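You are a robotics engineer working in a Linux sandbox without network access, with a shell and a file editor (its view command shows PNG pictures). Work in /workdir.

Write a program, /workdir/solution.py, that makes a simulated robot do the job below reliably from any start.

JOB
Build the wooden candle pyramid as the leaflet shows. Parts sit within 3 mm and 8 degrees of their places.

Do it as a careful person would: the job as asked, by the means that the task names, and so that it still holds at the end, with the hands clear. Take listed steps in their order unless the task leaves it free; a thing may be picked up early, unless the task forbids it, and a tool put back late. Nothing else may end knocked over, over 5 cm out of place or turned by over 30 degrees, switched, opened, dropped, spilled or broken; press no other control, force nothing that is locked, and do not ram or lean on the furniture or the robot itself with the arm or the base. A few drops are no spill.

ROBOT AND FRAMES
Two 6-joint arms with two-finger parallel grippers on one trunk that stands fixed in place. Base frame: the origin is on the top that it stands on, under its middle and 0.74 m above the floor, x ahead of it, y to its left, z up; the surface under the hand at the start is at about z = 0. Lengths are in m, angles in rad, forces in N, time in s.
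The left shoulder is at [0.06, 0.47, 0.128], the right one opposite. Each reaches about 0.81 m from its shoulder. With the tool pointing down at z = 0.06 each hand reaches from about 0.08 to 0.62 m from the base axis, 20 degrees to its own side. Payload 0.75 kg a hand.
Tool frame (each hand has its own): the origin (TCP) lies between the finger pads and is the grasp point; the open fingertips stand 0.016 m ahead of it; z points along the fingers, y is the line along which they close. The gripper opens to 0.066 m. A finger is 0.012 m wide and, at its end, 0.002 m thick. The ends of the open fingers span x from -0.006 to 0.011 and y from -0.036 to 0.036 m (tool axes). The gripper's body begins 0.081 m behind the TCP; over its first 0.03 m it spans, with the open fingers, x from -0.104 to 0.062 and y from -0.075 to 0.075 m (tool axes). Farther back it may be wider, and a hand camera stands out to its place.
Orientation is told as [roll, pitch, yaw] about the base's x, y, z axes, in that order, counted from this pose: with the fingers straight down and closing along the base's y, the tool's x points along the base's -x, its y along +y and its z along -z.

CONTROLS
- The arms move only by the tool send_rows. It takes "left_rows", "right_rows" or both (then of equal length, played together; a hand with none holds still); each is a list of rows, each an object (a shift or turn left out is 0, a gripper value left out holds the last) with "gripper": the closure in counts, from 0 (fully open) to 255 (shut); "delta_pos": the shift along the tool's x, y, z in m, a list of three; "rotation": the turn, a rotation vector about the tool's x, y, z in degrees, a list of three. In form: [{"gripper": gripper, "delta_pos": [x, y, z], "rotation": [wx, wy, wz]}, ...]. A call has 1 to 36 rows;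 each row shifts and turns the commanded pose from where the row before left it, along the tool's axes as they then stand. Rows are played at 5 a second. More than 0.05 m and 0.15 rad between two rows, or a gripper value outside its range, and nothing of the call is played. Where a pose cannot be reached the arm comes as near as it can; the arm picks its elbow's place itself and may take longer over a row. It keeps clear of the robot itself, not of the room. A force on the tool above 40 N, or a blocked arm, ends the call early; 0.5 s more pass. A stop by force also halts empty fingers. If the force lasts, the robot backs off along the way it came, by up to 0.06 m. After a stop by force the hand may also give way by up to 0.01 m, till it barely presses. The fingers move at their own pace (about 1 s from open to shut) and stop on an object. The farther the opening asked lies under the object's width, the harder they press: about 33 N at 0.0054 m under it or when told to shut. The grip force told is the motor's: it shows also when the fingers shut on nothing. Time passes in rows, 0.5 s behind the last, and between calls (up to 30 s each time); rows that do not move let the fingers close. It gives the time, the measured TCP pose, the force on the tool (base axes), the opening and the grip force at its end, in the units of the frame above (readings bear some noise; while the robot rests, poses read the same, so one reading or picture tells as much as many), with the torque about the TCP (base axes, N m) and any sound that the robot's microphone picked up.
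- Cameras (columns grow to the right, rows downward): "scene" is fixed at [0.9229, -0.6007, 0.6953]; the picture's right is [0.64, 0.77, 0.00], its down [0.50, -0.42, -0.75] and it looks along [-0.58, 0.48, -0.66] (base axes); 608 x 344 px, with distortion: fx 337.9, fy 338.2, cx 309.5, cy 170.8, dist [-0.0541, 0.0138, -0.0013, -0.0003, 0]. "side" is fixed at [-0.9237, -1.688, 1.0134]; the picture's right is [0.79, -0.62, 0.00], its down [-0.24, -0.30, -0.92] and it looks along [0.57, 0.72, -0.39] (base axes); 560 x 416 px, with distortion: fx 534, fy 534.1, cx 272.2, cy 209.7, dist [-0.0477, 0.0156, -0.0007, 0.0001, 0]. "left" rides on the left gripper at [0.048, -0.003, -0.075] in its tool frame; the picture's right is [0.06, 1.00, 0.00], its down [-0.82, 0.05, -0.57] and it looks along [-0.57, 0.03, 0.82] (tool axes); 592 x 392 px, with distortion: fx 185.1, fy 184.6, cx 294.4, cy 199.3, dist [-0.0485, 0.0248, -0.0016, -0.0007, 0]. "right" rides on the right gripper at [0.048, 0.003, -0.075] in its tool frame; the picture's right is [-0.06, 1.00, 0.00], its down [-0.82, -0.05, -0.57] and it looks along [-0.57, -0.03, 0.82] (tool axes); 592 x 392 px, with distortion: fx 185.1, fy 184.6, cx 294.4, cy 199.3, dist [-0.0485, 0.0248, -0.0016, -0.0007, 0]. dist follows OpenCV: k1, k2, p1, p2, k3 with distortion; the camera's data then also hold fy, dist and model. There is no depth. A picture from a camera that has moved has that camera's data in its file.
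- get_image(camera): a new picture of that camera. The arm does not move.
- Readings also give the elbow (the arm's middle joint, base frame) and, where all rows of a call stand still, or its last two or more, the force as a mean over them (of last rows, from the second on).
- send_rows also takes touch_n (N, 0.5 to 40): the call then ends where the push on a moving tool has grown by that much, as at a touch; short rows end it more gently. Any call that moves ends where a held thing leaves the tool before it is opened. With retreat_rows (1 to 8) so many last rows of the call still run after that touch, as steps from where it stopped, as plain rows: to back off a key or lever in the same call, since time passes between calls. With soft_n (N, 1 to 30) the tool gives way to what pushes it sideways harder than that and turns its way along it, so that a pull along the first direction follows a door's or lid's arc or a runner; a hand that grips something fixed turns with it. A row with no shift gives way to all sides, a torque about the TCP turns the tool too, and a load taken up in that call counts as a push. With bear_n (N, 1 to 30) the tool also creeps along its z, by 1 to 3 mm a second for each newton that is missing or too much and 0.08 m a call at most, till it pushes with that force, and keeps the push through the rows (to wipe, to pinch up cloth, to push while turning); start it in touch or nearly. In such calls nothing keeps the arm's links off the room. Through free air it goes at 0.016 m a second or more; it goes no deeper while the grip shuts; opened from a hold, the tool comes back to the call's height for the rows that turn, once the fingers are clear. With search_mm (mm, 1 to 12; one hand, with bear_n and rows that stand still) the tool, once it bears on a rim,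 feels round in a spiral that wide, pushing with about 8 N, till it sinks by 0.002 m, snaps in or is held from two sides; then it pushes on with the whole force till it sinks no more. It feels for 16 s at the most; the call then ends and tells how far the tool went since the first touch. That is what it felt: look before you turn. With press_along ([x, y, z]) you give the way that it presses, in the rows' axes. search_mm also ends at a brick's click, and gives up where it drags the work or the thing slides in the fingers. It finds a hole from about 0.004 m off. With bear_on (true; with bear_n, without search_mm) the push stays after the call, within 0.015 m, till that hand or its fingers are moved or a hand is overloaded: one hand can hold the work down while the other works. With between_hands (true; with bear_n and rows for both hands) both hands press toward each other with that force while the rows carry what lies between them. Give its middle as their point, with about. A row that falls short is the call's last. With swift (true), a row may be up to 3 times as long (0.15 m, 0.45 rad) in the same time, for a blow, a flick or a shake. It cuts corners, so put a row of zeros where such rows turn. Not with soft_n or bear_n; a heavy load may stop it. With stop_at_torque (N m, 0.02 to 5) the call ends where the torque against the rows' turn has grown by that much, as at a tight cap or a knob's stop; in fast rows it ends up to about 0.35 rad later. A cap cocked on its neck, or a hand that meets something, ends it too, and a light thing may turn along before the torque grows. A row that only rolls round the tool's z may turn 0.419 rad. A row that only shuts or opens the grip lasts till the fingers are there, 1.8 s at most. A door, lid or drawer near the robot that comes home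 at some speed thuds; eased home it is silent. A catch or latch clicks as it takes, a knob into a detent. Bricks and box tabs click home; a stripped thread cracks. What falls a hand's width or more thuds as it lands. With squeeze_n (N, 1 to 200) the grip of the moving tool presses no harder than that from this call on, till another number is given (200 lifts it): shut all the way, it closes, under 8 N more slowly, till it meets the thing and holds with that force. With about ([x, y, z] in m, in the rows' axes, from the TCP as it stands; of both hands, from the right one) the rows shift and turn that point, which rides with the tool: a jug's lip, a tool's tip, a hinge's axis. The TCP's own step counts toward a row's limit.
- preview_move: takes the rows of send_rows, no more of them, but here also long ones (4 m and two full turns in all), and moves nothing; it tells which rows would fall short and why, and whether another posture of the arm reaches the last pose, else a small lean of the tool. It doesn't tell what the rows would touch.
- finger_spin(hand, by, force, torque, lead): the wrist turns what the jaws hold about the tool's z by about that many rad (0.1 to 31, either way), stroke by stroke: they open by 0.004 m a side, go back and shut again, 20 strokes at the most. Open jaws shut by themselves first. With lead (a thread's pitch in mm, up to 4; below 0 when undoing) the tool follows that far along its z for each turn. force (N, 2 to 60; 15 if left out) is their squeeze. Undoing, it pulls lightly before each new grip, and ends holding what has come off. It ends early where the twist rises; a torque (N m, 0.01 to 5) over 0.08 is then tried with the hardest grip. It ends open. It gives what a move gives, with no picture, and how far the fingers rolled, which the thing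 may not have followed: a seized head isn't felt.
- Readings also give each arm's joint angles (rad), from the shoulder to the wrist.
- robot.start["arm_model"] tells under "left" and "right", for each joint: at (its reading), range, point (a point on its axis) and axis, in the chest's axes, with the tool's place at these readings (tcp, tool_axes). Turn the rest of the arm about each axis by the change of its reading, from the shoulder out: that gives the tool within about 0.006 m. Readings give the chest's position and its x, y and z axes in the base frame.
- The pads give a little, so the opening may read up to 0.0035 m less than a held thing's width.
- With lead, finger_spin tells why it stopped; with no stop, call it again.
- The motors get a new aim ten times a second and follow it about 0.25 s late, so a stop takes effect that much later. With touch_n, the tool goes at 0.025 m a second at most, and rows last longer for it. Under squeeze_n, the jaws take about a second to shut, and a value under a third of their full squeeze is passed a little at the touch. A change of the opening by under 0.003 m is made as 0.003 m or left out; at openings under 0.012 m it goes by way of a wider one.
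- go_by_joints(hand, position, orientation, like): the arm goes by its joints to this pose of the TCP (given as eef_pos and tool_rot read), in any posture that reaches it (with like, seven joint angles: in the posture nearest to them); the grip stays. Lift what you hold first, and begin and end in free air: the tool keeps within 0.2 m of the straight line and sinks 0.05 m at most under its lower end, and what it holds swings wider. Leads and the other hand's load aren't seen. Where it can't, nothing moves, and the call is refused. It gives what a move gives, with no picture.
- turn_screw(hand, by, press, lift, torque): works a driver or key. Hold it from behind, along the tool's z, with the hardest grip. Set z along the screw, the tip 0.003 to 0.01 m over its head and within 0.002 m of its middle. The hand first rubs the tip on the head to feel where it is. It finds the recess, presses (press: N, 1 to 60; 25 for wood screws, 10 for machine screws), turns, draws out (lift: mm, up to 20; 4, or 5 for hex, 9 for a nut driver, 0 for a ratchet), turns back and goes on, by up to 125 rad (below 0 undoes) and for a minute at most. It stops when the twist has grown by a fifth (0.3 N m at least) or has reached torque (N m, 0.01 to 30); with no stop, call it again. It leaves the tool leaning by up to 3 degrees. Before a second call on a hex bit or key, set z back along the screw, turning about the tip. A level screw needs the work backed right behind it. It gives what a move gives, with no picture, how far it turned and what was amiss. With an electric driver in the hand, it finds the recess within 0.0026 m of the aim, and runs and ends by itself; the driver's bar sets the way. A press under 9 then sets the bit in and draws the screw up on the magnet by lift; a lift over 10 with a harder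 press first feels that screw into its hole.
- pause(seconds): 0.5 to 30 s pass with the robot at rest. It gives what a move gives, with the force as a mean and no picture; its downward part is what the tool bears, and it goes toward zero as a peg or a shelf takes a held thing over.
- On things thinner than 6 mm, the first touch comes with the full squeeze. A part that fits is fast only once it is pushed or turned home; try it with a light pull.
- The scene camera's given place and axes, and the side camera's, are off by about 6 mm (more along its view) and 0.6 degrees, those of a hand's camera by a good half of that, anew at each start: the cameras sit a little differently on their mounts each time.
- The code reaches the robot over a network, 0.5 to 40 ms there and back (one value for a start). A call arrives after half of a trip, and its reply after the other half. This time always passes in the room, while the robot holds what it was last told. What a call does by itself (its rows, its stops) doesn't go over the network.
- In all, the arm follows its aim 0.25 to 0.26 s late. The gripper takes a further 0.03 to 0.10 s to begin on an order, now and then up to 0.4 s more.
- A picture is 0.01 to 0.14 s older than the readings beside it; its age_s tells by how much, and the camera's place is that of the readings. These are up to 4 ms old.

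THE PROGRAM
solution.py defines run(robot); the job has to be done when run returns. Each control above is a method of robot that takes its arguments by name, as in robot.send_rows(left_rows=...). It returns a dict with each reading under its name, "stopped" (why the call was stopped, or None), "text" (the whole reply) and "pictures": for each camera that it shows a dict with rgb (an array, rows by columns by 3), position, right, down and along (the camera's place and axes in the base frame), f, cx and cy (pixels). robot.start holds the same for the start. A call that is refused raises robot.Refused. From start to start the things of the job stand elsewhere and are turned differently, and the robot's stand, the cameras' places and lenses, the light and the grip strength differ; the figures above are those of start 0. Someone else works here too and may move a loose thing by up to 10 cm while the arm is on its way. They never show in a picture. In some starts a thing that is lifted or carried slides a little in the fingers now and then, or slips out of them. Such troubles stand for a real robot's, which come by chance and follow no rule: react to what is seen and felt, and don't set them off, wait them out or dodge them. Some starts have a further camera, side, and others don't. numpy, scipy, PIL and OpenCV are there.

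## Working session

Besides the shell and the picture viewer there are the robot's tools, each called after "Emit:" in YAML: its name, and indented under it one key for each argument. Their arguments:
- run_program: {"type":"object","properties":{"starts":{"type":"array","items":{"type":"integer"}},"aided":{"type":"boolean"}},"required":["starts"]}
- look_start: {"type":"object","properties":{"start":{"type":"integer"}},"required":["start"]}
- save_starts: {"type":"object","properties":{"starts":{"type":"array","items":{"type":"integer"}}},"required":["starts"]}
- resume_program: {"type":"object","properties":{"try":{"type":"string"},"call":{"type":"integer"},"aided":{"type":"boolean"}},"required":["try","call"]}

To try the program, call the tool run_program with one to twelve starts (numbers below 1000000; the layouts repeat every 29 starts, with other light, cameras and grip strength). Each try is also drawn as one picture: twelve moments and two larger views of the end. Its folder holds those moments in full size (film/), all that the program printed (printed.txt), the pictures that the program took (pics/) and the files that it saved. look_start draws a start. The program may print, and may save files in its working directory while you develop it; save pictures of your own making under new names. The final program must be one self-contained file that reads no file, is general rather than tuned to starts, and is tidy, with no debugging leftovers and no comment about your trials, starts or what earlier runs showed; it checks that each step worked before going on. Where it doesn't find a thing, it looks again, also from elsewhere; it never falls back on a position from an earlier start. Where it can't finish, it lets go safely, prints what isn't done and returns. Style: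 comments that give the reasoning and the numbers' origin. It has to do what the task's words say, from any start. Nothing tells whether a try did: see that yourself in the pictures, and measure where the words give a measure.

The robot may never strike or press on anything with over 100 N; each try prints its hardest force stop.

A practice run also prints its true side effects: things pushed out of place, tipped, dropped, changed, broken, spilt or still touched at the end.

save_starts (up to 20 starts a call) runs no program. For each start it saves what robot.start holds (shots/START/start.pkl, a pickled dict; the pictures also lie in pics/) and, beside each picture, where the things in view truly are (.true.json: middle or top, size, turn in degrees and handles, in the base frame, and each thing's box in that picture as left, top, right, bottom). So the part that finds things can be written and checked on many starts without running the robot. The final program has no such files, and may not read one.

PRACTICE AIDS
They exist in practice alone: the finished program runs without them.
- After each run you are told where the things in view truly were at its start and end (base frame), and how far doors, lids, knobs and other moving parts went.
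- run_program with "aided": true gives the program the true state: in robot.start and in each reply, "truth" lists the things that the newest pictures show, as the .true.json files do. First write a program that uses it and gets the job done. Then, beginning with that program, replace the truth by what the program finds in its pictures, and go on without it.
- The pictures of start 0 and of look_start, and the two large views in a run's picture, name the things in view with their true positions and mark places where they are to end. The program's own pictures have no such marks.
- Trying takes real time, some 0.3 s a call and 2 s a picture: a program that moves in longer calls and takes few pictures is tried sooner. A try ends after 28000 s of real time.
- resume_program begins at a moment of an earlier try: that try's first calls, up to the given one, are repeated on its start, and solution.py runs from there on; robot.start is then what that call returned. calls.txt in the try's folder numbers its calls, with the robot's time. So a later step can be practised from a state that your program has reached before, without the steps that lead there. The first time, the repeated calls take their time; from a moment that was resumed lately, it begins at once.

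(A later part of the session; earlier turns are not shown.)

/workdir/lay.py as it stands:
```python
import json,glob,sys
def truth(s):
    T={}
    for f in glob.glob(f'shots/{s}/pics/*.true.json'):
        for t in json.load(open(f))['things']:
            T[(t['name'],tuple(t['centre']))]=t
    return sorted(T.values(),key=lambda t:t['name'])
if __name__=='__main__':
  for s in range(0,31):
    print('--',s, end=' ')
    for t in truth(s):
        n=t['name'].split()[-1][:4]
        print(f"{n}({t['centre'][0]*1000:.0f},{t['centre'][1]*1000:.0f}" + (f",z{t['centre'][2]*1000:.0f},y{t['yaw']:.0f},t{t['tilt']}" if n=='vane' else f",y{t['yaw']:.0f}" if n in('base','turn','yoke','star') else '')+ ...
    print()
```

```bash
cd /workdir; cat > dev/xlib.py <<'E'
import numpy as np, pickle, time, os, sys, cv2
from scipy.spatial.transform import Rotation as Rot
R0=np.diag([-1.,1,-1])
def rpy2R(r): return Rot.from_euler('xyz',r).as_matrix()@R0
def R2rpy(R): return Rot.from_matrix(R@R0).as_euler('xyz')
def Rz(a): return Rot.from_rotvec([0,0,a]).as_matrix()
LOG=[]
class H:
    def __init__(s,robot,side):
        s.r=robot; s.side=side; s.last=robot.start
        s.p,s.R=s.meas()
    def meas(s):
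        return np.array(s.last[s.side+'_eef_pos']),rpy2R(s.last[s.side+'_tool_rot'])
    def go(s,p,R,grip=None,step=0.04,hold=0,**kw):
        p=np.array(p,float)
        rv=Rot.from_matrix(s.R.T@R).as_rotvec()
        n=int(max(1,np.ceil(np.linalg.norm(p-s.p)/step),np.ceil(np.linalg.norm(rv)/0.14)))
        rows=[];Rc=s.R
        for i in range(n):
            row=dict(delta_pos=(Rc.T@(p-s.p)/n).tolist(),rotation=np.degrees(rv/n).tolist())
            if grip is not None: row['gripper']=grip
            rows.append(row); Rc=Rc@Rot.from_rotvec(rv/n).as_matrix()
        rows+=[dict(delta_pos=[0,0,0])]*hold
        s.last=s.r.send_rows(**{s.side+'_rows':rows},**kw)
        s.p,s.R=p,R
        m,Rm=s.meas()
        LOG.append(dict(kind='move',side=s.side,p=p,R=R,rep={k:v for k,v in s.last.items() if k not in('pictures','truth')}))
        extra=[l for l in s.last['text'].split('\n') if not any(l.startswith(k) for k in('left','right','clock','chest'))]
        print(s.side,'cmd',p.round(4),'err',((m-p)*1000).round(1),np.degrees(Rot.from_matrix(Rm@R.T).as_rotvec()).round(2),s.last['stopped'],s.last['clock'],s.last[s.side+'_ft_force'],extra)
        return s.last
    def pic(s,name=None,tag=''):
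        name=name or s.side
        r=s.r.get_image(camera=name)
        LOG.append(dict(kind='pic',side=s.side,cam=name,tag=tag,pic=r['pictures'][name],truth=r.get('truth'),rep={k:v for k,v in s.last.items() if k not in('pictures','truth')}))
        return r
    def look(s,target,yaw,pitch,dist,tag='',off=0.3):
        # put the target on the camera ray 'off' rad from the tool axis
        R=Rz(yaw)@rpy2R([0,-pitch,0])
        ray=np.array([-np.sin(off),0,np.cos(off)])
        p=np.array(target)-R@(np.array([0.048,0,-0.075])+dist*ray)
        s.go(p,R,hold=1); s.pic(tag=tag)
def save(robot):
    pickle.dump(dict(start=robot.start,log=LOG),open('log.pkl','wb'))
E
cat > dev/x1.py <<'E'
def run(robot):
    L=H(robot,'left');Rr=H(robot,'right')
    Rr.go([0.25,-0.35,0.25],rpy2R([0,0,0]))
    L.go([0.40,0.1,0.25],rpy2R([0,-0.7,0]))
    def leaf(y,h): return [0.531+0.128*h/0.255,y,h]
    for y,h in ((0.25,0.2),(0.15,0.2),(0.05,0.2),(-0.04,0.2),(-0.04,0.12),(0.05,0.12),(0.15,0.12),(0.25,0.12)):
        L.look(leaf(y,h),0,0.95,0.135,'leaf',0.2)
    for y,h in ((0.23,0.05),(0.1,0.05),(-0.03,0.05)):
        L.look(leaf(y,h),0,0.7,0.135,'leaf',0.2)
    L.go([0.40,0.1,0.2],rpy2R([0,0,0]))
    save(robot)
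E
cat dev/xlib.py dev/x1.py > solution.py
```

```text
(no output)
```

Emit:
run_program:
  starts: [0,29,8,17]
  aided: true

```text
start 0: the program ran to its end; ended at 20 s after 25 calls; force stops 0; side effects: none; picture: runs/005_start0/film.png
truly, at the start (base frame, m): pyramid base middle [0.336, 0.025, 0.016], turned -92.0 degrees; wooden pillar middle [0.383, 0.437, 0.069], turned -55.0 degrees; red candle middle [0.333, 0.403, 0.043], turned -55.0 degrees; wooden pillar middle [0.417, 0.387, 0.069], turned -55.0 degrees; red candle middle [0.367, 0.353, 0.043], turned -55.0 degrees; wooden pillar middle [0.451, 0.338, 0.069], turned -55.0 degrees; red candle middle [0.401, 0.304, 0.043], turned -55.0 degrees; pyramid turntable middle [0.055, 0.179, 0.075], turned -84.0 degrees; little fir tree middle [0.468, 0.21, 0.026], turned 101.0 degrees; little snowman middle [0.169, 0.22, 0.026], turned -24.0 degrees; little bell middle [0.088, 0.264, 0.024], turned 156.0 degrees; three-armed yoke middle [0.3, -0.179, 0.007], turned -89.0 degrees; vane hub middle [0.228, -0.411, 0.024], turned -108.0 degrees; wooden vane middle [0.45, -0.125, 0.026], turned 0.0 degrees; wooden vane middle [0.56, -0.209, 0.011], turned -40.0 degrees; wooden vane middle [0.591, -0.29, 0.011], turned -24.0 degrees
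truly, at the end (base frame, m): pyramid base middle [0.336, 0.025, 0.016], turned -92.0 degrees; wooden pillar middle [0.383, 0.437, 0.069], turned -55.0 degrees; red candle middle [0.333, 0.403, 0.043], turned -55.0 degrees; wooden pillar middle [0.417, 0.387, 0.069], turned -55.0 degrees; red candle middle [0.367, 0.353, 0.043], turned -55.0 degrees; wooden pillar middle [0.451, 0.338, 0.069], turned -55.0 degrees; red candle middle [0.401, 0.304, 0.043], turned -55.0 degrees; pyramid turntable middle [0.055, 0.179, 0.075], turned -84.0 degrees; little fir tree middle [0.468, 0.21, 0.026], turned 101.0 degrees; little snowman middle [0.169, 0.22, 0.026], turned -24.0 degrees; little bell middle [0.088, 0.264, 0.024], turned 156.0 degrees; three-armed yoke middle [0.3, -0.179, 0.007], turned -89.0 degrees; vane hub middle [0.228, -0.411, 0.024], turned -108.0 degrees; wooden vane middle [0.45, -0.125, 0.026], turned 0.0 degrees; wooden vane middle [0.56, -0.209, 0.011], turned -40.0 degrees; wooden vane middle [0.591, -0.29, 0.011], turned -24.0 degrees
right cmd [ 0.25 -0.35  0.25] err [ 1.6  1.7 -0.7] [ 0.4  -0.11  0.  ] None 1.8 [3.1, 2.5, 1.2] []
left cmd [0.4  0.1  0.25] err [  0.5  -2.7 -10.9] [0.93 1.08 0.02] None 3.5 [3.5, -7.0, 1.9] []
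left cmd [0.5971 0.25   0.2506] err [-4.4  1.2  1. ] [-0.37  0.51  0.18] None 5.6 [-6.0, 2.9, -1.9] []
left cmd [0.5971 0.15   0.2506] err [0.  2.4 2.5] [-0.34  0.34 -0.06] None 6.9 [-5.4, 5.2, -2.9] []
left cmd [0.5971 0.05   0.2506] err [0.6 8.9 4. ] [-0.46 -0.23 -0.14] None 8.1 [-2.3, 2.7, 0.0] []
left cmd [ 0.5971 -0.04    0.2506] err [-0.7 96.5  0.8] [-0.47 -0.   -0.37] None 8.8 [-1.1, 0.8, 0.9] []
left cmd [ 0.5569 -0.04    0.1706] err [  0.5  95.9 -22.8] [1.2  1.3  0.19] None 10.2 [7.7, -9.1, -0.1] []
left cmd [0.5569 0.05   0.1706] err [ -0.8  92.9 -17.4] [ 0.79  1.25 -0.03] None 11.6 [5.8, -5.3, -0.1] []
left cmd [0.5569 0.15   0.1706] err [  1.2  92.3 -14.3] [-0.    1.09  0.23] None 12.9 [4.3, -4.2, -0.9] []
left cmd [0.5569 0.25   0.1706] err [  1.2  94.1 -13.5] [-0.24  1.03  0.08] None 14.3 [5.9, -2.8, -1.0] []
left cmd [0.5354 0.23   0.1075] err [-3.1 94.5 -1.9] [-1.09 -0.3   0.05] None 15.4 [-5.3, 1.5, -0.7] []
left cmd [0.5354 0.1    0.1075] err [-3.  97.1 -1.6] [-0.61 -0.06 -0.35] None 16.9 [-3.5, 3.7, -0.8] []
left cmd [ 0.5354 -0.03    0.1075] err [-0.9 97.8 -2. ] [-0.52 -0.17 -0.04] None 18.5 [-6.2, 5.6, -1.1] []
left cmd [0.4 0.1 0.2] err [  3.5  93.1 -11.7] [ 0.23 -0.12 -0.52] None 20.2 [5.2, -4.3, 1.0] []

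start 29: the program ran to its end; ended at 20 s after 25 calls; force stops 0; side effects: none; picture: runs/005_start29/film.png
truly, at the start (base frame, m): pyramid base middle [0.336, 0.025, 0.016], turned -92.0 degrees; wooden pillar middle [0.383, 0.437, 0.069], turned -55.0 degrees; red candle middle [0.333, 0.403, 0.043], turned -55.0 degrees; wooden pillar middle [0.417, 0.388, 0.069], turned -55.0 degrees; red candle middle [0.367, 0.354, 0.043], turned -55.0 degrees; wooden pillar middle [0.451, 0.338, 0.069], turned -55.0 degrees; red candle middle [0.401, 0.304, 0.043], turned -55.0 degrees; pyramid turntable middle [0.055, 0.179, 0.075], turned -84.0 degrees; little fir tree middle [0.468, 0.21, 0.026], turned 101.0 degrees; little snowman middle [0.169, 0.22, 0.026], turned -24.0 degrees; little bell middle [0.088, 0.264, 0.024], turned 156.0 degrees; three-armed yoke middle [0.301, -0.179, 0.007], turned -89.0 degrees; vane hub middle [0.228, -0.411, 0.024], turned -108.0 degrees; wooden vane middle [0.45, -0.125, 0.026], turned 0.0 degrees; wooden vane middle [0.56, -0.209, 0.011], turned -40.0 degrees; wooden vane middle [0.591, -0.29, 0.011], turned -24.0 degrees
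truly, at the end (base frame, m): pyramid base middle [0.336, 0.025, 0.016], turned -92.0 degrees; wooden pillar middle [0.383, 0.437, 0.069], turned -55.0 degrees; red candle middle [0.333, 0.403, 0.043], turned -55.0 degrees; wooden pillar middle [0.417, 0.388, 0.069], turned -55.0 degrees; red candle middle [0.367, 0.354, 0.043], turned -55.0 degrees; wooden pillar middle [0.451, 0.338, 0.069], turned -55.0 degrees; red candle middle [0.401, 0.304, 0.043], turned -55.0 degrees; pyramid turntable middle [0.055, 0.179, 0.075], turned -84.0 degrees; little fir tree middle [0.468, 0.21, 0.026], turned 101.0 degrees; little snowman middle [0.169, 0.22, 0.026], turned -24.0 degrees; little bell middle [0.088, 0.264, 0.024], turned 156.0 degrees; three-armed yoke middle [0.301, -0.179, 0.007], turned -89.0 degrees; vane hub middle [0.228, -0.411, 0.024], turned -108.0 degrees; wooden vane middle [0.45, -0.125, 0.026], turned 0.0 degrees; wooden vane middle [0.56, -0.209, 0.011], turned -40.0 degrees; wooden vane middle [0.591, -0.29, 0.011], turned -24.0 degrees
right cmd [ 0.25 -0.35  0.25] err [2.5 2.9 2.3] [0.4  0.11 0.11] None 1.6 [3.5, 3.5, 1.3] []
left cmd [0.4  0.1  0.25] err [ 0.4 -1.5 -7.8] [0.53 0.92 0.32] None 3.3 [3.5, -5.4, 1.7] []
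left cmd [0.5971 0.25   0.2506] err [-1.3  1.4  0.4] [-0.24  0.34  0.19] None 5.4 [-5.7, 2.3, -1.3] []
left cmd [0.5971 0.15   0.2506] err [-0.6  2.6  2.6] [-0.37  0.23 -0.11] None 6.7 [-5.6, 5.8, -2.1] []
left cmd [0.5971 0.05   0.2506] err [-0.1 10.   6.4] [-0.56 -0.35  0.01] None 8.0 [-2.4, 4.0, -0.5] []
left cmd [ 0.5971 -0.04    0.2506] err [-0.6 98.9  2. ] [-0.17 -0.06  0.05] None 8.7 [-2.3, 3.0, -0.2] []
left cmd [ 0.5569 -0.04    0.1706] err [  1.6  96.7 -22.6] [1.44 1.41 0.34] None 10.2 [6.3, -9.1, -0.1] []
left cmd [0.5569 0.05   0.1706] err [  1.   94.  -16.8] [ 0.96  1.36 -0.02] None 11.5 [6.4, -6.3, 0.1] []
left cmd [0.5569 0.15   0.1706] err [  0.6  94.2 -15. ] [0.41 1.2  0.15] None 12.8 [4.7, -3.7, -0.9] []
left cmd [0.5569 0.25   0.1706] err [  2.2  95.8 -12.8] [-0.14  1.15  0.1 ] None 14.1 [5.2, -1.7, -0.5] []
left cmd [0.5354 0.23   0.1075] err [-0.7 97.6  0.5] [-0.61 -0.12 -0.12] None 15.3 [-4.6, 2.1, 0.1] []
left cmd [0.5354 0.1    0.1075] err [-1.9 98.8  1.9] [-0.44  0.17 -0.08] None 16.9 [-4.9, 4.2, -0.3] []
left cmd [ 0.5354 -0.03    0.1075] err [-0.9 99.4  2.4] [-0.13  0.11  0.06] None 18.4 [-5.3, 7.5, -0.5] []
left cmd [0.4 0.1 0.2] err [ 4.  94.9 -8.9] [0.17 0.23 0.11] None 20.1 [4.4, -4.7, 1.1] []

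start 8: the program ran to its end; ended at 20 s after 25 calls; force stops 0; side effects: none; picture: runs/005_start8/film.png
truly, at the start (base frame, m): pyramid base middle [0.365, 0.017, 0.016], turned -94.0 degrees; wooden pillar middle [0.404, 0.377, 0.069], turned -85.0 degrees; red candle middle [0.344, 0.372, 0.043], turned -85.0 degrees; wooden pillar middle [0.409, 0.317, 0.069], turned -85.0 degrees; red candle middle [0.349, 0.312, 0.043], turned -85.0 degrees; wooden pillar middle [0.414, 0.258, 0.069], turned -85.0 degrees; red candle middle [0.354, 0.253, 0.043], turned -85.0 degrees; pyramid turntable middle [0.15, 0.112, 0.075], turned 94.0 degrees; little fir tree middle [0.504, 0.347, 0.026], turned -96.0 degrees; little snowman middle [0.214, 0.211, 0.026], turned -110.0 degrees; little bell middle [0.272, 0.22, 0.024], turned 121.0 degrees; three-armed yoke middle [0.3, -0.185, 0.007], turned -90.0 degrees; vane hub middle [0.288, -0.318, 0.024], turned 163.0 degrees; wooden vane middle [0.21, -0.434, 0.011], turned -177.0 degrees; wooden vane middle [0.415, -0.438, 0.011], turned 167.0 degrees; wooden vane middle [0.505, -0.24, 0.011], turned 65.0 degrees
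truly, at the end (base frame, m): pyramid base middle [0.365, 0.017, 0.016], turned -94.0 degrees; wooden pillar middle [0.404, 0.377, 0.069], turned -85.0 degrees; red candle middle [0.344, 0.372, 0.043], turned -85.0 degrees; wooden pillar middle [0.409, 0.317, 0.069], turned -85.0 degrees; red candle middle [0.349, 0.312, 0.043], turned -85.0 degrees; wooden pillar middle [0.414, 0.258, 0.069], turned -85.0 degrees; red candle middle [0.354, 0.253, 0.043], turned -85.0 degrees; pyramid turntable middle [0.15, 0.112, 0.075], turned 94.0 degrees; little fir tree middle [0.504, 0.347, 0.026], turned -96.0 degrees; little snowman middle [0.214, 0.211, 0.026], turned -110.0 degrees; little bell middle [0.272, 0.22, 0.024], turned 121.0 degrees; three-armed yoke middle [0.3, -0.185, 0.007], turned -90.0 degrees; vane hub middle [0.288, -0.318, 0.024], turned 163.0 degrees; wooden vane middle [0.21, -0.434, 0.011], turned -177.0 degrees; wooden vane middle [0.415, -0.438, 0.011], turned 167.0 degrees; wooden vane middle [0.505, -0.24, 0.011], turned 65.0 degrees
right cmd [ 0.25 -0.35  0.25] err [ 3.9  0.5 -1.8] [-0.29 -0.23  0.11] None 1.6 [2.7, 1.3, 1.5] []
left cmd [0.4  0.1  0.25] err [ 0.  -0.4 -6. ] [0.75 0.8  0.45] None 3.3 [2.1, -4.6, 2.3] []
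left cmd [0.5971 0.25   0.2506] err [-2.7  0.4  2.2] [-0.47  0.34  0.04] None 5.5 [-3.3, 0.8, -0.8] []
left cmd [0.5971 0.15   0.2506] err [0.  1.7 2.6] [-0.47  0.34 -0.14] None 6.8 [-5.2, 6.0, -3.0] []
left cmd [0.5971 0.05   0.2506] err [-0.2 10.7 -0.7] [ 0.41  0.51 -0.13] None 8.0 [-3.2, 3.2, 0.3] []
left cmd [ 0.5971 -0.04    0.2506] err [  1.3  96.9 -13.2] [0.48 1.03 0.08] None 8.7 [2.1, -2.2, -0.3] []
left cmd [ 0.5569 -0.04    0.1706] err [ -2.  100.4 -15.6] [1.04 1.54 0.07] None 10.1 [-1.5, 2.2, -1.4] []
left cmd [0.5569 0.05   0.1706] err [ -0.9  95.  -17.6] [ 0.76  1.54 -0.19] None 11.5 [4.7, -5.9, -0.3] []
left cmd [0.5569 0.15   0.1706] err [ -1.1  94.4 -14.7] [0.07 1.55 0.21] None 12.8 [4.9, -4.3, -0.6] []
left cmd [0.5569 0.25   0.1706] err [ -0.7  95.3 -13. ] [-0.24  1.43 -0.04] None 14.1 [5.4, -1.7, -1.1] []
left cmd [0.5354 0.23   0.1075] err [-3.6 96.9  1. ] [-0.61 -0.23 -0.  ] None 15.2 [-4.7, 3.3, -0.7] []
left cmd [0.5354 0.1    0.1075] err [-2.5 98.5  1. ] [-0.44 -0.12 -0.03] None 16.8 [-3.5, 2.8, 0.3] []
left cmd [ 0.5354 -0.03    0.1075] err [-1.7 98.8  2. ] [-0.31 -0.17  0.03] None 18.3 [-5.6, 7.7, -1.0] []
left cmd [0.4 0.1 0.2] err [  1.   94.4 -11.1] [ 0.46  0.17 -0.29] None 20.0 [5.1, -4.2, 1.5] []

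start 17: the program ran to its end; ended at 20 s after 25 calls; force stops 0; side effects: none; picture: runs/005_start17/film.png
truly, at the start (base frame, m): pyramid base middle [0.29, 0.047, 0.016], turned -90.0 degrees; wooden pillar middle [0.456, 0.395, 0.069], turned -81.0 degrees; red candle middle [0.397, 0.386, 0.043], turned -81.0 degrees; wooden pillar middle [0.465, 0.336, 0.069], turned -81.0 degrees; red candle middle [0.406, 0.327, 0.043], turned -81.0 degrees; wooden pillar middle [0.474, 0.277, 0.069], turned -81.0 degrees; red candle middle [0.415, 0.268, 0.043], turned -81.0 degrees; pyramid turntable middle [0.303, 0.219, 0.075], turned 91.0 degrees; little fir tree middle [0.43, 0.151, 0.026], turned 67.0 degrees; little snowman middle [0.261, 0.361, 0.026], turned 93.0 degrees; little bell middle [0.306, 0.505, 0.024], turned -53.0 degrees; three-armed yoke middle [0.303, -0.205, 0.007], turned -85.0 degrees; vane hub middle [0.263, -0.345, 0.024], turned -179.0 degrees; wooden vane middle [0.468, -0.105, 0.026], turned -1.0 degrees; wooden vane middle [0.559, -0.265, 0.011], turned -36.0 degrees; wooden vane middle [0.068, -0.215, 0.011], turned -146.0 degrees
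truly, at the end (base frame, m): pyramid base middle [0.29, 0.047, 0.016], turned -90.0 degrees; wooden pillar middle [0.456, 0.395, 0.069], turned -81.0 degrees; red candle middle [0.397, 0.386, 0.043], turned -81.0 degrees; wooden pillar middle [0.465, 0.336, 0.069], turned -81.0 degrees; red candle middle [0.406, 0.327, 0.043], turned -81.0 degrees; wooden pillar middle [0.474, 0.277, 0.069], turned -81.0 degrees; red candle middle [0.415, 0.268, 0.043], turned -81.0 degrees; pyramid turntable middle [0.303, 0.219, 0.075], turned 91.0 degrees; little fir tree middle [0.43, 0.151, 0.026], turned 67.0 degrees; little snowman middle [0.261, 0.361, 0.026], turned 93.0 degrees; little bell middle [0.306, 0.505, 0.024], turned -53.0 degrees; three-armed yoke middle [0.303, -0.205, 0.007], turned -85.0 degrees; vane hub middle [0.263, -0.345, 0.024], turned -179.0 degrees; wooden vane middle [0.468, -0.105, 0.026], turned -1.0 degrees; wooden vane middle [0.559, -0.265, 0.011], turned -36.0 degrees; wooden vane middle [0.068, -0.215, 0.011], turned -146.0 degrees
right cmd [ 0.25 -0.35  0.25] err [ 1.8  2.3 -1.7] [ 0.17 -0.23  0.  ] None 1.8 [3.5, 3.2, 2.9] []
left cmd [0.4  0.1  0.25] err [  1.3  -1.8 -11.6] [0.85 1.08 0.01] None 3.5 [4.7, -6.2, 2.5] []
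left cmd [0.5971 0.25   0.2506] err [-4.4  2.4  1. ] [-0.47  0.46 -0.13] None 5.6 [-4.0, 2.1, -0.5] []
left cmd [0.5971 0.15   0.2506] err [-3.1  4.1  1.1] [-0.64  0.34 -0.2 ] None 6.9 [-5.8, 6.1, -2.7] []
left cmd [0.5971 0.05   0.2506] err [-2.7  7.8 -1. ] [0.07 0.34 0.04] None 8.1 [-3.9, 4.7, -1.3] []
left cmd [ 0.5971 -0.04    0.2506] err [-2.2 97.5  1.2] [-0.37  0.06  0.06] None 8.8 [-3.6, 4.7, -1.5] []
left cmd [ 0.5569 -0.04    0.1706] err [ -1.   94.1 -21.3] [1.2 1.3 0.3] None 10.3 [6.9, -7.8, -0.5] []
left cmd [0.5569 0.05   0.1706] err [ -0.6  92.3 -17.8] [0.72 1.25 0.05] None 11.6 [5.8, -6.3, -0.3] []
left cmd [0.5569 0.15   0.1706] err [  0.2  91.3 -14.2] [0.14 1.26 0.18] None 13.0 [5.2, -4.5, -0.4] []
left cmd [0.5569 0.25   0.1706] err [ -0.3  93.3 -13.2] [-0.31  1.14  0.16] None 14.3 [4.6, -2.6, -1.4] []
left cmd [0.5354 0.23   0.1075] err [-6.  95.  -0.3] [-0.74 -0.12 -0.11] None 15.4 [-5.3, 2.6, -0.9] []
left cmd [0.5354 0.1    0.1075] err [-3.1 96.7  0.1] [-0.62  0.23 -0.23] None 17.0 [-4.7, 4.5, -0.5] []
left cmd [ 0.5354 -0.03    0.1075] err [-3.5 95.6  3.2] [-0.39 -0.   -0.1 ] None 18.5 [-5.5, 6.5, -0.8] []
left cmd [0.4 0.1 0.2] err [ 0.9 91.1 -6.7] [ 0.11  0.4  -0.  ] None 20.3 [6.2, -4.6, 1.8] []
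```

```bash
cd /workdir; ls -la --time-style=full-iso runs/*/log.pkl runs/*/solution.py
```

```text
-rw-r--r-- 1 agent agent  6990215 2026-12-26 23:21:08.852484174 +0000 runs/004_start0/log.pkl
-rw-r--r-- 1 agent agent     2152 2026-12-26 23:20:49.849784150 +0000 runs/004_start0/solution.py
-rw-r--r-- 1 agent agent 10446961 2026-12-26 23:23:26.008489959 +0000 runs/005_start0/log.pkl
-rw-r--r-- 1 agent agent     2837 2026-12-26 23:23:01.813928968 +0000 runs/005_start0/solution.py
-rw-r--r-- 1 agent agent 10446929 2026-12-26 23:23:25.192489925 +0000 runs/005_start17/log.pkl
-rw-r--r-- 1 agent agent     2837 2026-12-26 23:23:00.730897553 +0000 runs/005_start17/solution.py
-rw-r--r-- 1 agent agent 10446999 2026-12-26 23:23:25.800489950 +0000 runs/005_start29/log.pkl
-rw-r--r-- 1 agent agent     2837 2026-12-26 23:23:00.812461911 +0000 runs/005_start29/solution.py
-rw-r--r-- 1 agent agent 10446949 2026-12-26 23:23:28.144490049 +0000 runs/005_start8/log.pkl
-rw-r--r-- 1 agent agent     2837 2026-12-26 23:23:03.170981638 +0000 runs/005_start8/solution.py
```

```bash
cd /workdir; python3 -c "
import cv2,pickle,numpy as np
L=[e for e in pickle.load(open('runs/005_start17/log.pkl','rb'))['log'] if e['kind']=='pic']
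ims=[cv2.resize(L[i]['pic']['rgb'][::-1,::-1,::-1][170:,110:480],None,fx=2.5,fy=2.5,interpolation=cv2.INTER_CUBIC) for i in (0,2,4,5,9,10)]
cv2.imwrite('v/a.png',np.vstack([np.hstack(ims[i:i+2]) for i in (0,2,4)]))
"
```

```text
(no output)
```

View /workdir/v/a.png

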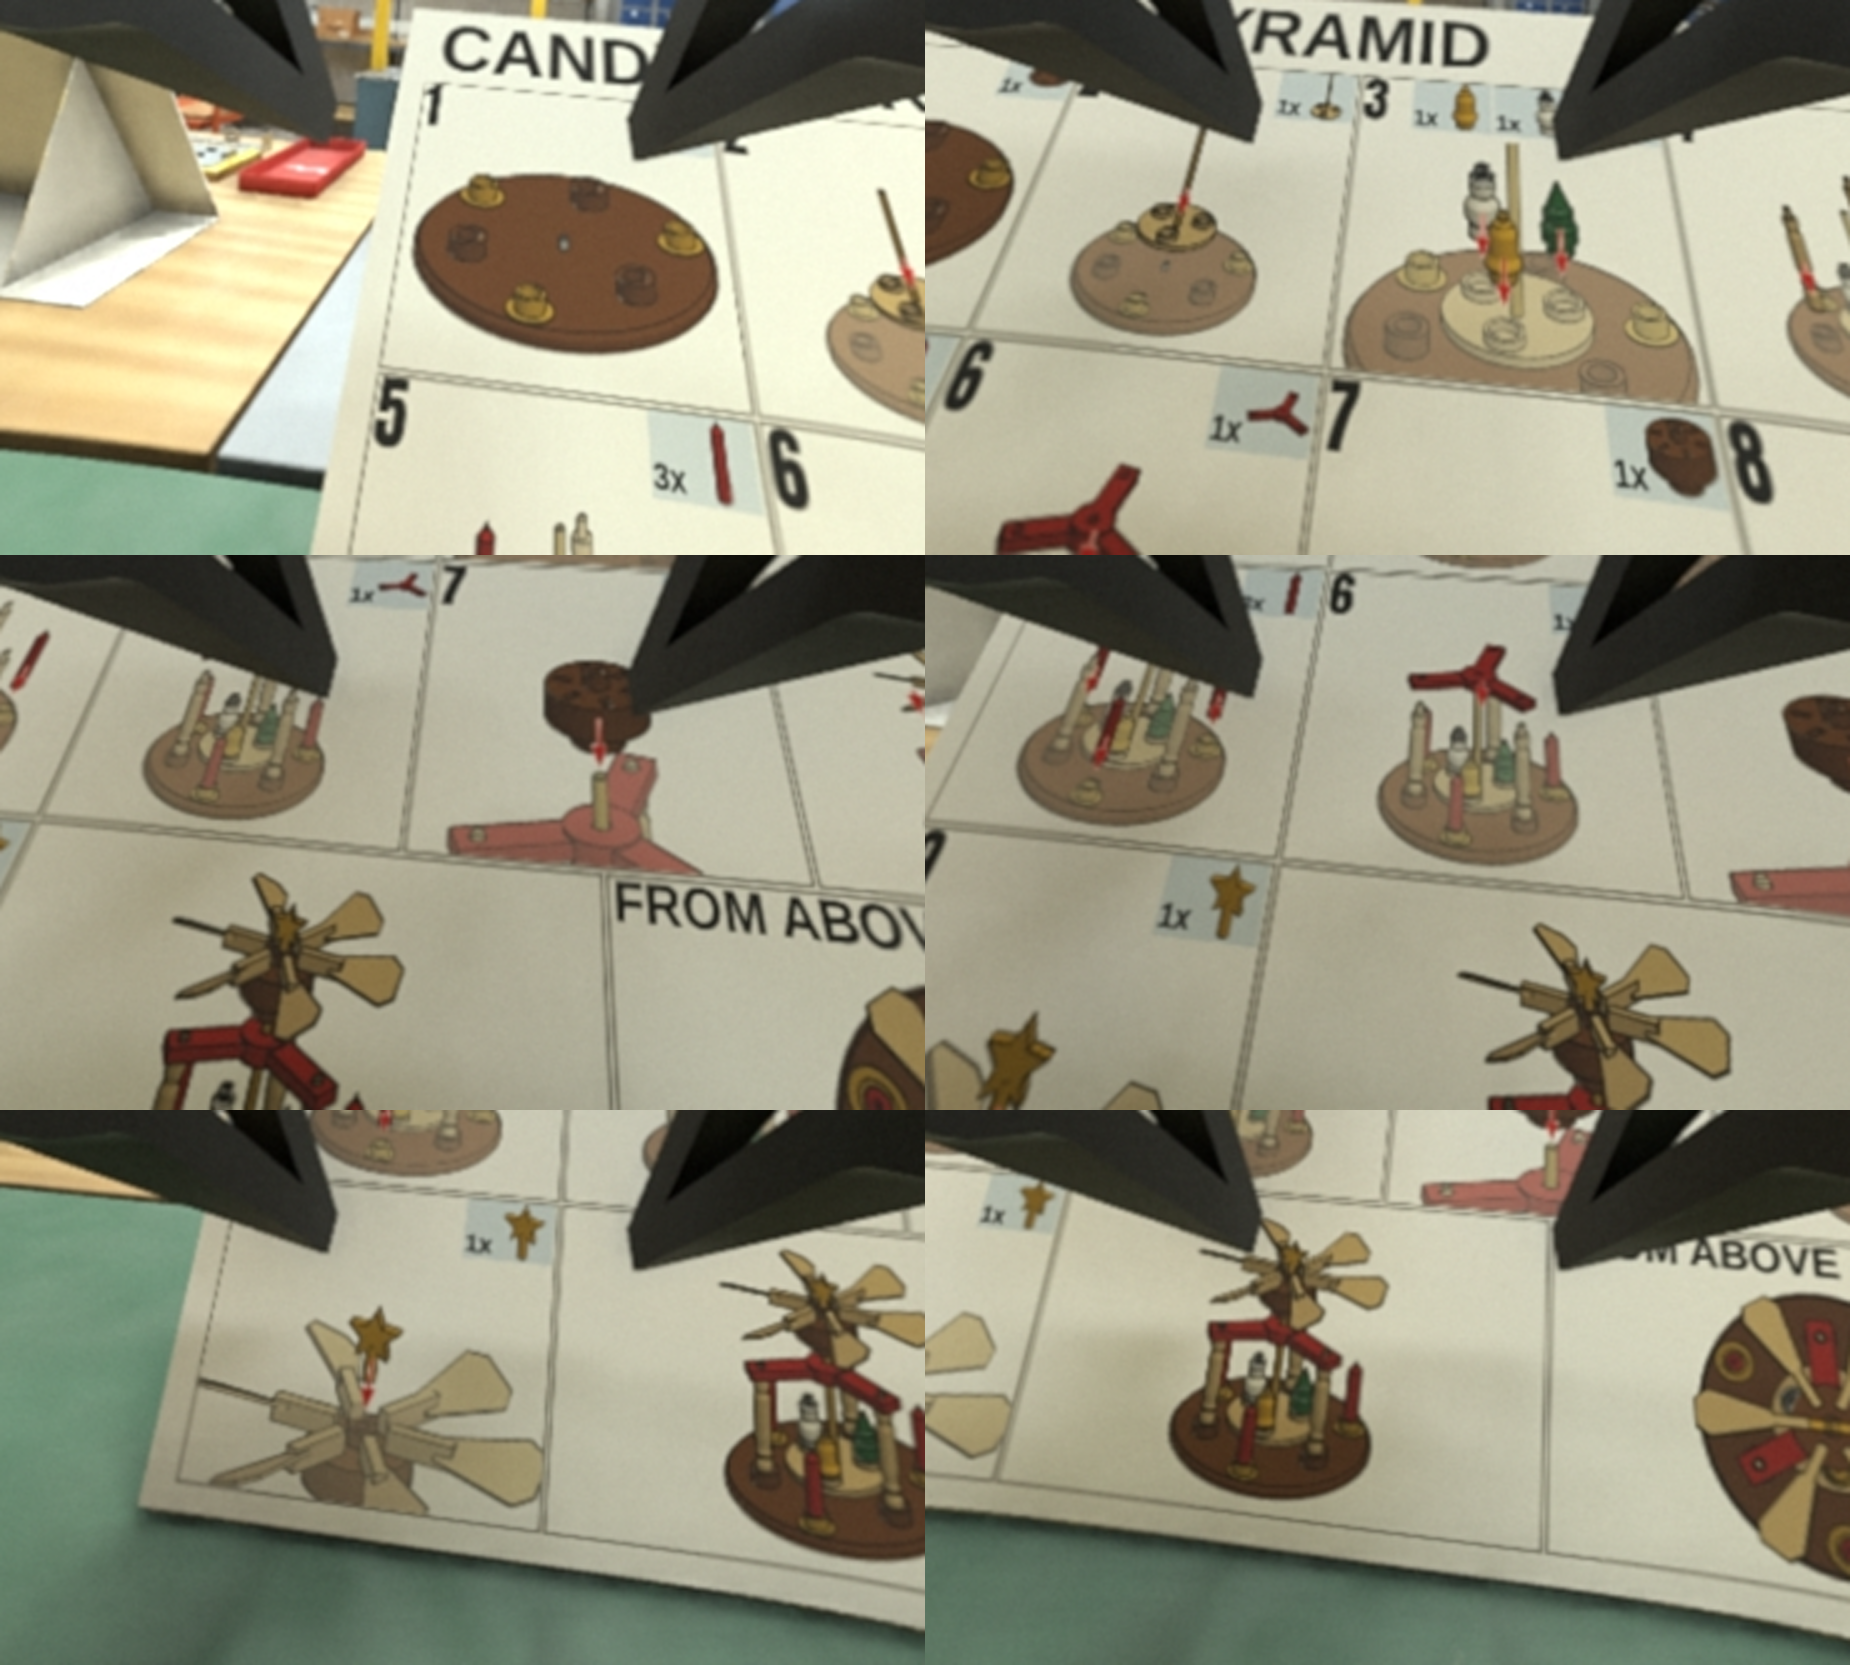

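```bash
cd /workdir
cat > dev/kin.py <<'E'
import numpy as np
SIDE={'left':1.0,'right':-1.0}
def rx(a): c,s=np.cos(a),np.sin(a); return np.array([[1,0,0],[0,c,-s],[0,s,c]])
def ry(a): c,s=np.cos(a),np.sin(a); return np.array([[c,0,s],[0,1,0],[-s,0,c]])
def rz(a): c,s=np.cos(a),np.sin(a); return np.array([[c,-s,0],[s,c,0],[0,0,1]])
UP=np.array([0.05955,0,0.3]); FORE=0.3; HAND=0.1997
def fk(side,q,full=False):
    sh=np.array([0.06,0.47*SIDE[side],0.128])
    R1=rz(q[0]); R2=R1@ry(q[1]); el=sh+R2@UP; R3=R2@ry(q[2]); w=el+R3[:,2]*FORE
    R4=R3@rz(q[3]); R5=R4@ry(q[4]); R6=R5@rz(q[5]); p=w+R6[:,2]*HAND
    if full: return p,R6,np.array([sh,sh,el,w,w,w]),np.array([R1[:,2],R2[:,1],R3[:,1],R4[:,2],R5[:,1],R6[:,2]])
    return p,R6
def ik(side,p,R):
    sh=np.array([0.06,0.47*SIDE[side],0.128])
    w=p-R[:,2]*HAND-sh
    h=np.arctan2(w[1],w[0]); r=np.hypot(w[0],w[1]); d=np.hypot(r,w[2]); a=np.linalg.norm(UP); off=np.arctan2(UP[0],UP[2])
    c=(d*d-a*a-FORE**2)/(2*a*FORE)
    if abs(c)>1: return None
    e=np.arccos(c); q2=np.arctan2(r,w[2])-np.arctan2(FORE*np.sin(e),a+FORE*c)-off; q3=e+off
    M=(rz(h)@ry(q2+q3)).T@R
    return np.array([h,q2,q3,np.arctan2(M[1,2],M[0,2]),np.arccos(np.clip(M[2,2],-1,1)),np.arctan2(M[2,1],-M[2,0])])
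def read_q(side,rep):
    q=np.array(rep[side+'_joint angles'])[[0,1,3,4,5,6]]
    return q*np.array([-1,1,1,-1,1,-1]) if side=='left' else q
E
python3 -c "
import sys,pickle; sys.path.insert(0,'dev')
from kin import *; from xlib import *
np.set_printoptions(precision=1,suppress=True,linewidth=200)
for s in (0,17):
  d=pickle.load(open(f'runs/005_start{s}/log.pkl','rb'))
  for e in d['log']:
    if e['kind']=='move':
        sd=e['side'];q=read_q(sd,e['rep']);p,R=fk(sd,q);pm=np.array(e['rep'][sd+'_eef_pos']);Rm=rpy2R(e['rep'][sd+'_tool_rot'])
        qc=ik(sd,e['p'],e['R'])
        print((p-pm)*1e3,Rot.from_matrix(R@Rm.T).as_rotvec()*1e3,(ik(sd,pm,Rm)-q)*1e3,None if qc is None else (qc-q)*1e3)
"  | head -20; python3 -c "
import pickle
for s in range(0,40,4):
    d=pickle.load(open(f'shots/{s}/start.pkl','rb')); print(d['chest position'],d['chest axes'],d['arm_model']['left']['point'][1],d['pictures']['left']['f'],d['pictures']['left']['cx'],d['pictures']['left']['dist'])
"
```

```text
[-0.1  0.  -0.6] [-1.4  2.4  2.4] [-0.4 -1.4 -0.9 -0.1 -0.5  2. ] [ 1.3 -5.1 -0.5 -5.   8.2  3.3]
[-0.2  0.  -0.3] [1.4 2.1 0.3] [ 0.  -0.8  1.1  1.6 -2.2 -1.3] [ -0.8 -23.9   5.6  11.1  -5.9  -5. ]
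[ 0.2 -0.1 -0.7] [ 1.3  2.  -0. ] [ 0.  -1.8  1.1  1.2 -1.4 -1.7] [  1.   11.7 -10.1  14.   -8.4  -4.8]
[ 0.2 -0.   0.7] [-1.5 -0.8 -2.4] [-0.9  1.2  0.1  2.4  2.5 -2.8] [ -6.9   7.7   1.   19.2   1.  -16.4]
[ 0.2  0.3 -0.2] [ 1.   0.5 -1.5] [ -0.9  13.8 -27.9  -1.3  11.7   6.6] None
[-0.3 -0.3 -0.3] [1.  1.5 1. ] [  0.8 -20.7  41.2   3.6 -18.5 -13. ] None
[-0.  -0.  -0.2] [ 1.   1.4 -1.3] [-0.3 -0.1  0.5  2.   0.  -3.1] None
[0.2 0.4 0.2] [ 0.5 -0.2 -0.5] [-1.   0.8 -0.8 -0.   0.9 -1.3] [-125.2  240.4 -463.   -93.5  218.2  109.8]
[-0.1  0.6 -0.4] [ 2.   2.9 -0.4] [-1.3  0.1  0.   5.7 -0.6 -7.5] [-170.2  157.1 -285.   -59.4  193.4   12.7]
[-0.4  0.  -0.6] [ 0.5  2.7 -0.5] [-0.1  0.  -0.5  6.5 -0.6 -6.8] [-225.8  102.8 -184.8   21.8  211.8 -120. ]
[0.3 0.2 0.9] [ 0.5 -0.9  0. ] [-0.4  1.   1.4  1.1 -1.6 -2.3] [-211.5  141.7 -220.3   80.2  189.6 -194.9]
[-0.3 -0.2  0.1] [ 0.7 -0.3  0.4] [ 1.1  0.4 -0.3 -1.5 -1.3  1.8] [-149.9  224.6 -384.4  -35.9  223.1  -17.4]
[0.  0.1 0. ] [0.5 1.4 0. ] [-0.4 -0.3  1.2  1.8 -1.5 -2.1] None
[-0.2  0.6 -0.2] [-0.8  1.2 -0.1] [-1.4  1.4 -2.6  1.4  0.7 -1.6] [-148.6  258.9 -449.7   -3.   189.4 -157.6]
[-0.2  0.2  0.2] [0.6 2.  2.1] [ 0.3 -0.8  1.2 -1.6 -1.8  2.3] [-3.7 -6.1 -0.5 -2.  10.2 -1.7]
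[-0.4 -0.3  0.2] [ 1.1  1.2 -0.4] [ 1.  -1.   2.5  0.9 -2.8 -1.4] [ -2.8 -21.9   1.6  11.1  -0.9  -5. ]
[-0.   0.1  0.2] [-0.5 -1.1 -1.2] [-0.5  1.  -1.2  0.3  2.1 -0.8] [ -4.   18.7 -19.1  19.    4.6 -11.8]
[ 0.2  0.3 -0.6] [1.4 2.2 0.2] [-0.8 -1.   0.7  1.9 -1.4 -2.5] [ -6.9  22.7 -31.   14.2  13.   -2.4]
[-0.1 -0.3 -0.3] [-0.8  0.2 -1.9] [-0.   4.4 -9.3  0.6  5.2  2.4] None
[-0.2  0.  -0.6] [2.7 1.4 0.6] [ 0.5 -4.5  7.4 -0.1 -5.  -3.3] None
[0.0002, 0.0001, 0.128] [[1.0, 0.0, 0.0], [0.0, 1.0, 0.0], [0.0, 0.0, 1.0]] [0.06, 0.47, 0.0] 185.1 294.4 [-0.0485  0.0248 -0.0016 -0.0007  0.    ]
[-0.0, 0.0, 0.128] [[1.0, 0.0, 0.0], [0.0, 1.0, 0.0], [0.0, 0.0, 1.0]] [0.06, 0.47, 0.0] 185.1 294.4 [-0.0485  0.0248 -0.0016 -0.0007  0.    ]
[-0.0, 0.0001, 0.1277] [[1.0, 0.0, 0.0], [0.0, 1.0, 0.0], [0.0, 0.0, 1.0]] [0.06, 0.47, 0.0] 185.1 294.4 [-0.0485  0.0248 -0.0016 -0.0007  0.    ]
[-0.0002, -0.0001, 0.1277] [[1.0, 0.0, 0.0], [0.0, 1.0, 0.0], [0.0, 0.0, 1.0]] [0.06, 0.47, 0.0] 185.1 294.4 [-0.0485  0.0248 -0.0016 -0.0007  0.    ]
[0.0001, 0.0002, 0.1279] [[1.0, 0.0, 0.0], [0.0, 1.0, 0.0], [0.0, 0.0, 1.0]] [0.06, 0.47, 0.0] 185.1 294.4 [-0.0485  0.0248 -0.0016 -0.0007  0.    ]
[0.0001, -0.0002, 0.1279] [[1.0, 0.0004, 0.0], [-0.0004, 1.0, 0.0], [0.0, 0.0, 1.0]] [0.06, 0.47, 0.0] 185.1 294.4 [-0.0485  0.0248 -0.0016 -0.0007  0.    ]
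[-0.0, 0.0, 0.128] [[1.0, 0.0004, 0.0], [-0.0004, 1.0, 0.0], [0.0, 0.0, 1.0]] [0.06, 0.47, 0.0] 185.1 294.4 [-0.0485  0.0248 -0.0016 -0.0007  0.    ]
[-0.0002, 0.0, 0.128] [[1.0, 0.0, 0.0], [0.0, 1.0, 0.0], [0.0, 0.0, 1.0]] [0.06, 0.47, 0.0] 185.1 294.4 [-0.0485  0.0248 -0.0016 -0.0007  0.    ]
[-0.0, 0.0003, 0.1282] [[1.0, 0.0, 0.0], [0.0, 1.0, 0.0], [0.0, 0.0, 1.0]] [0.06, 0.47, 0.0] 185.1 294.4 [-0.0485  0.0248 -0.0016 -0.0007  0.    ]
[0.0001, -0.0, 0.1279] [[1.0, 0.0, 0.0], [0.0, 1.0, 0.0], [0.0, 0.0, 1.0]] [0.06, 0.47, 0.0] 185.1 294.4 [-0.0485  0.0248 -0.0016 -0.0007  0.    ]
```

```bash
cd /workdir; cat > dev/xlib.py <<'E'
import pickle, time, os, sys, cv2
from scipy.spatial.transform import Rotation as Rot
R0=np.diag([-1.,1,-1])
def rpy2R(r): return Rot.from_euler('xyz',r).as_matrix()@R0
def R2rpy(R): return Rot.from_matrix(R@R0).as_euler('xyz')
def rvec(R): return Rot.from_matrix(R).as_rotvec()
LOG=[]
class H:
    def __init__(s,robot,side):
        s.r=robot; s.side=side; s.last=robot.start
        s.p,s.R=s.meas(); s.q=ik(side,s.p,s.R)
    def meas(s):
        return np.array(s.last[s.side+'_eef_pos']),rpy2R(s.last[s.side+'_tool_rot'])
    def rows(s,qs,grip=None):
        rows=[]
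        for q in qs:
            p1,R1=fk(s.side,q); n=1
            while True:
                P=[fk(s.side,s.q+(q-s.q)*i/n) for i in range(n+1)]
                if all(np.linalg.norm(a[0]-b[0])<0.048 and np.linalg.norm(rvec(a[1].T@b[1]))<0.145 for a,b in zip(P,P[1:])): break
                n+=1
            for a,b in zip(P,P[1:]):
                row=dict(delta_pos=(a[1].T@(b[0]-a[0])).tolist(),rotation=np.degrees(rvec(a[1].T@b[1])).tolist())
                if grip is not None: row['gripper']=grip
                rows.append(row)
            s.q=np.array(q)
        s.p,s.R=fk(s.side,s.q)
        return rows
    def goq(s,qs,grip=None,tag='',**kw):
        rows=s.rows(qs,grip)
        for i in range(0,len(rows),36):
            s.last=s.r.send_rows(**{s.side+'_rows':rows[i:i+36]},**kw)
        LOG.append(dict(kind='move',side=s.side,tag=tag,q=s.q.copy(),qs=qs,rep={k:v for k,v in s.last.items() if k not in('pictures','truth')}))
        m=s.meas()[0]
        if s.last['stopped'] or np.linalg.norm(m-s.p)>0.03: print(s.side,tag,s.p.round(3),m,s.last['stopped'],[l for l in s.last['text'].split('\n') if not any(l.startswith(k) for k in('left_','right_','clock','chest'))])
        return s.last
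    def ok(s,p,R):
        q=ik(s.side,np.array(p,float),R)
        if q is None or abs(q[5])>2.95 or q[2]<0.3 or q[2]>2.9 or q[1]>1.15 or q[1]<-1.7 or q[4]>2.1 or q[4]<0.25 or abs(q[3])>2.5: return None
        return q
    def go(s,p,R,**kw):
        return s.goq([ik(s.side,np.array(p,float),R)],**kw)
    def pic(s,name=None,tag=''):
        name=name or s.side
        r=s.r.get_image(camera=name)
        LOG.append(dict(kind='pic',side=s.side,cam=name,tag=tag,pic=r['pictures'][name],truth=r.get('truth'),rep={k:v for k,v in s.last.items() if k not in('pictures','truth')}))
        return r
    def view(s,target,yaw,pitch,dist,off=0.3,roll=0):
        R=rz(yaw)@rpy2R([roll,-pitch,0])
        ray=np.array([-np.sin(off),0,np.cos(off)])
        return np.array(target)-R@(np.array([0.048,0,-0.075])+dist*ray),R
def save(robot):
    pickle.dump(dict(start=robot.start,log=LOG),open('log.pkl','wb'))
E
cat > dev/x2.py <<'E'
def run(robot):
    rng=np.random.default_rng(0)
    for side in ('left','right'):
        A=H(robot,side); g=SIDE[side]
        for p in ([0.33,0.25*g,0.25],[0.35,0.03*g,0.3]):
            q=ik(side,np.array(p),rpy2R([0,0,0]))
            A.goq([q],tag='go')
            if side=='left':
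                for k in list(range(0,40,4))+list(range(40,-40,-4))+list(range(-40,1,4)):
                    A.goq([q+k*1e-3],tag='stair')
            for k in range(10):
                A.goq([q+rng.uniform(-0.1,0.1,6)],tag='rnd')
                A.goq([A.q],tag='hold')
        A.go([0.3,0.35*g,0.25],rpy2R([0,0,0]))
    save(robot)
E
cat dev/kin.py dev/xlib.py dev/x2.py > solution.py
```

```text
(no output)
```

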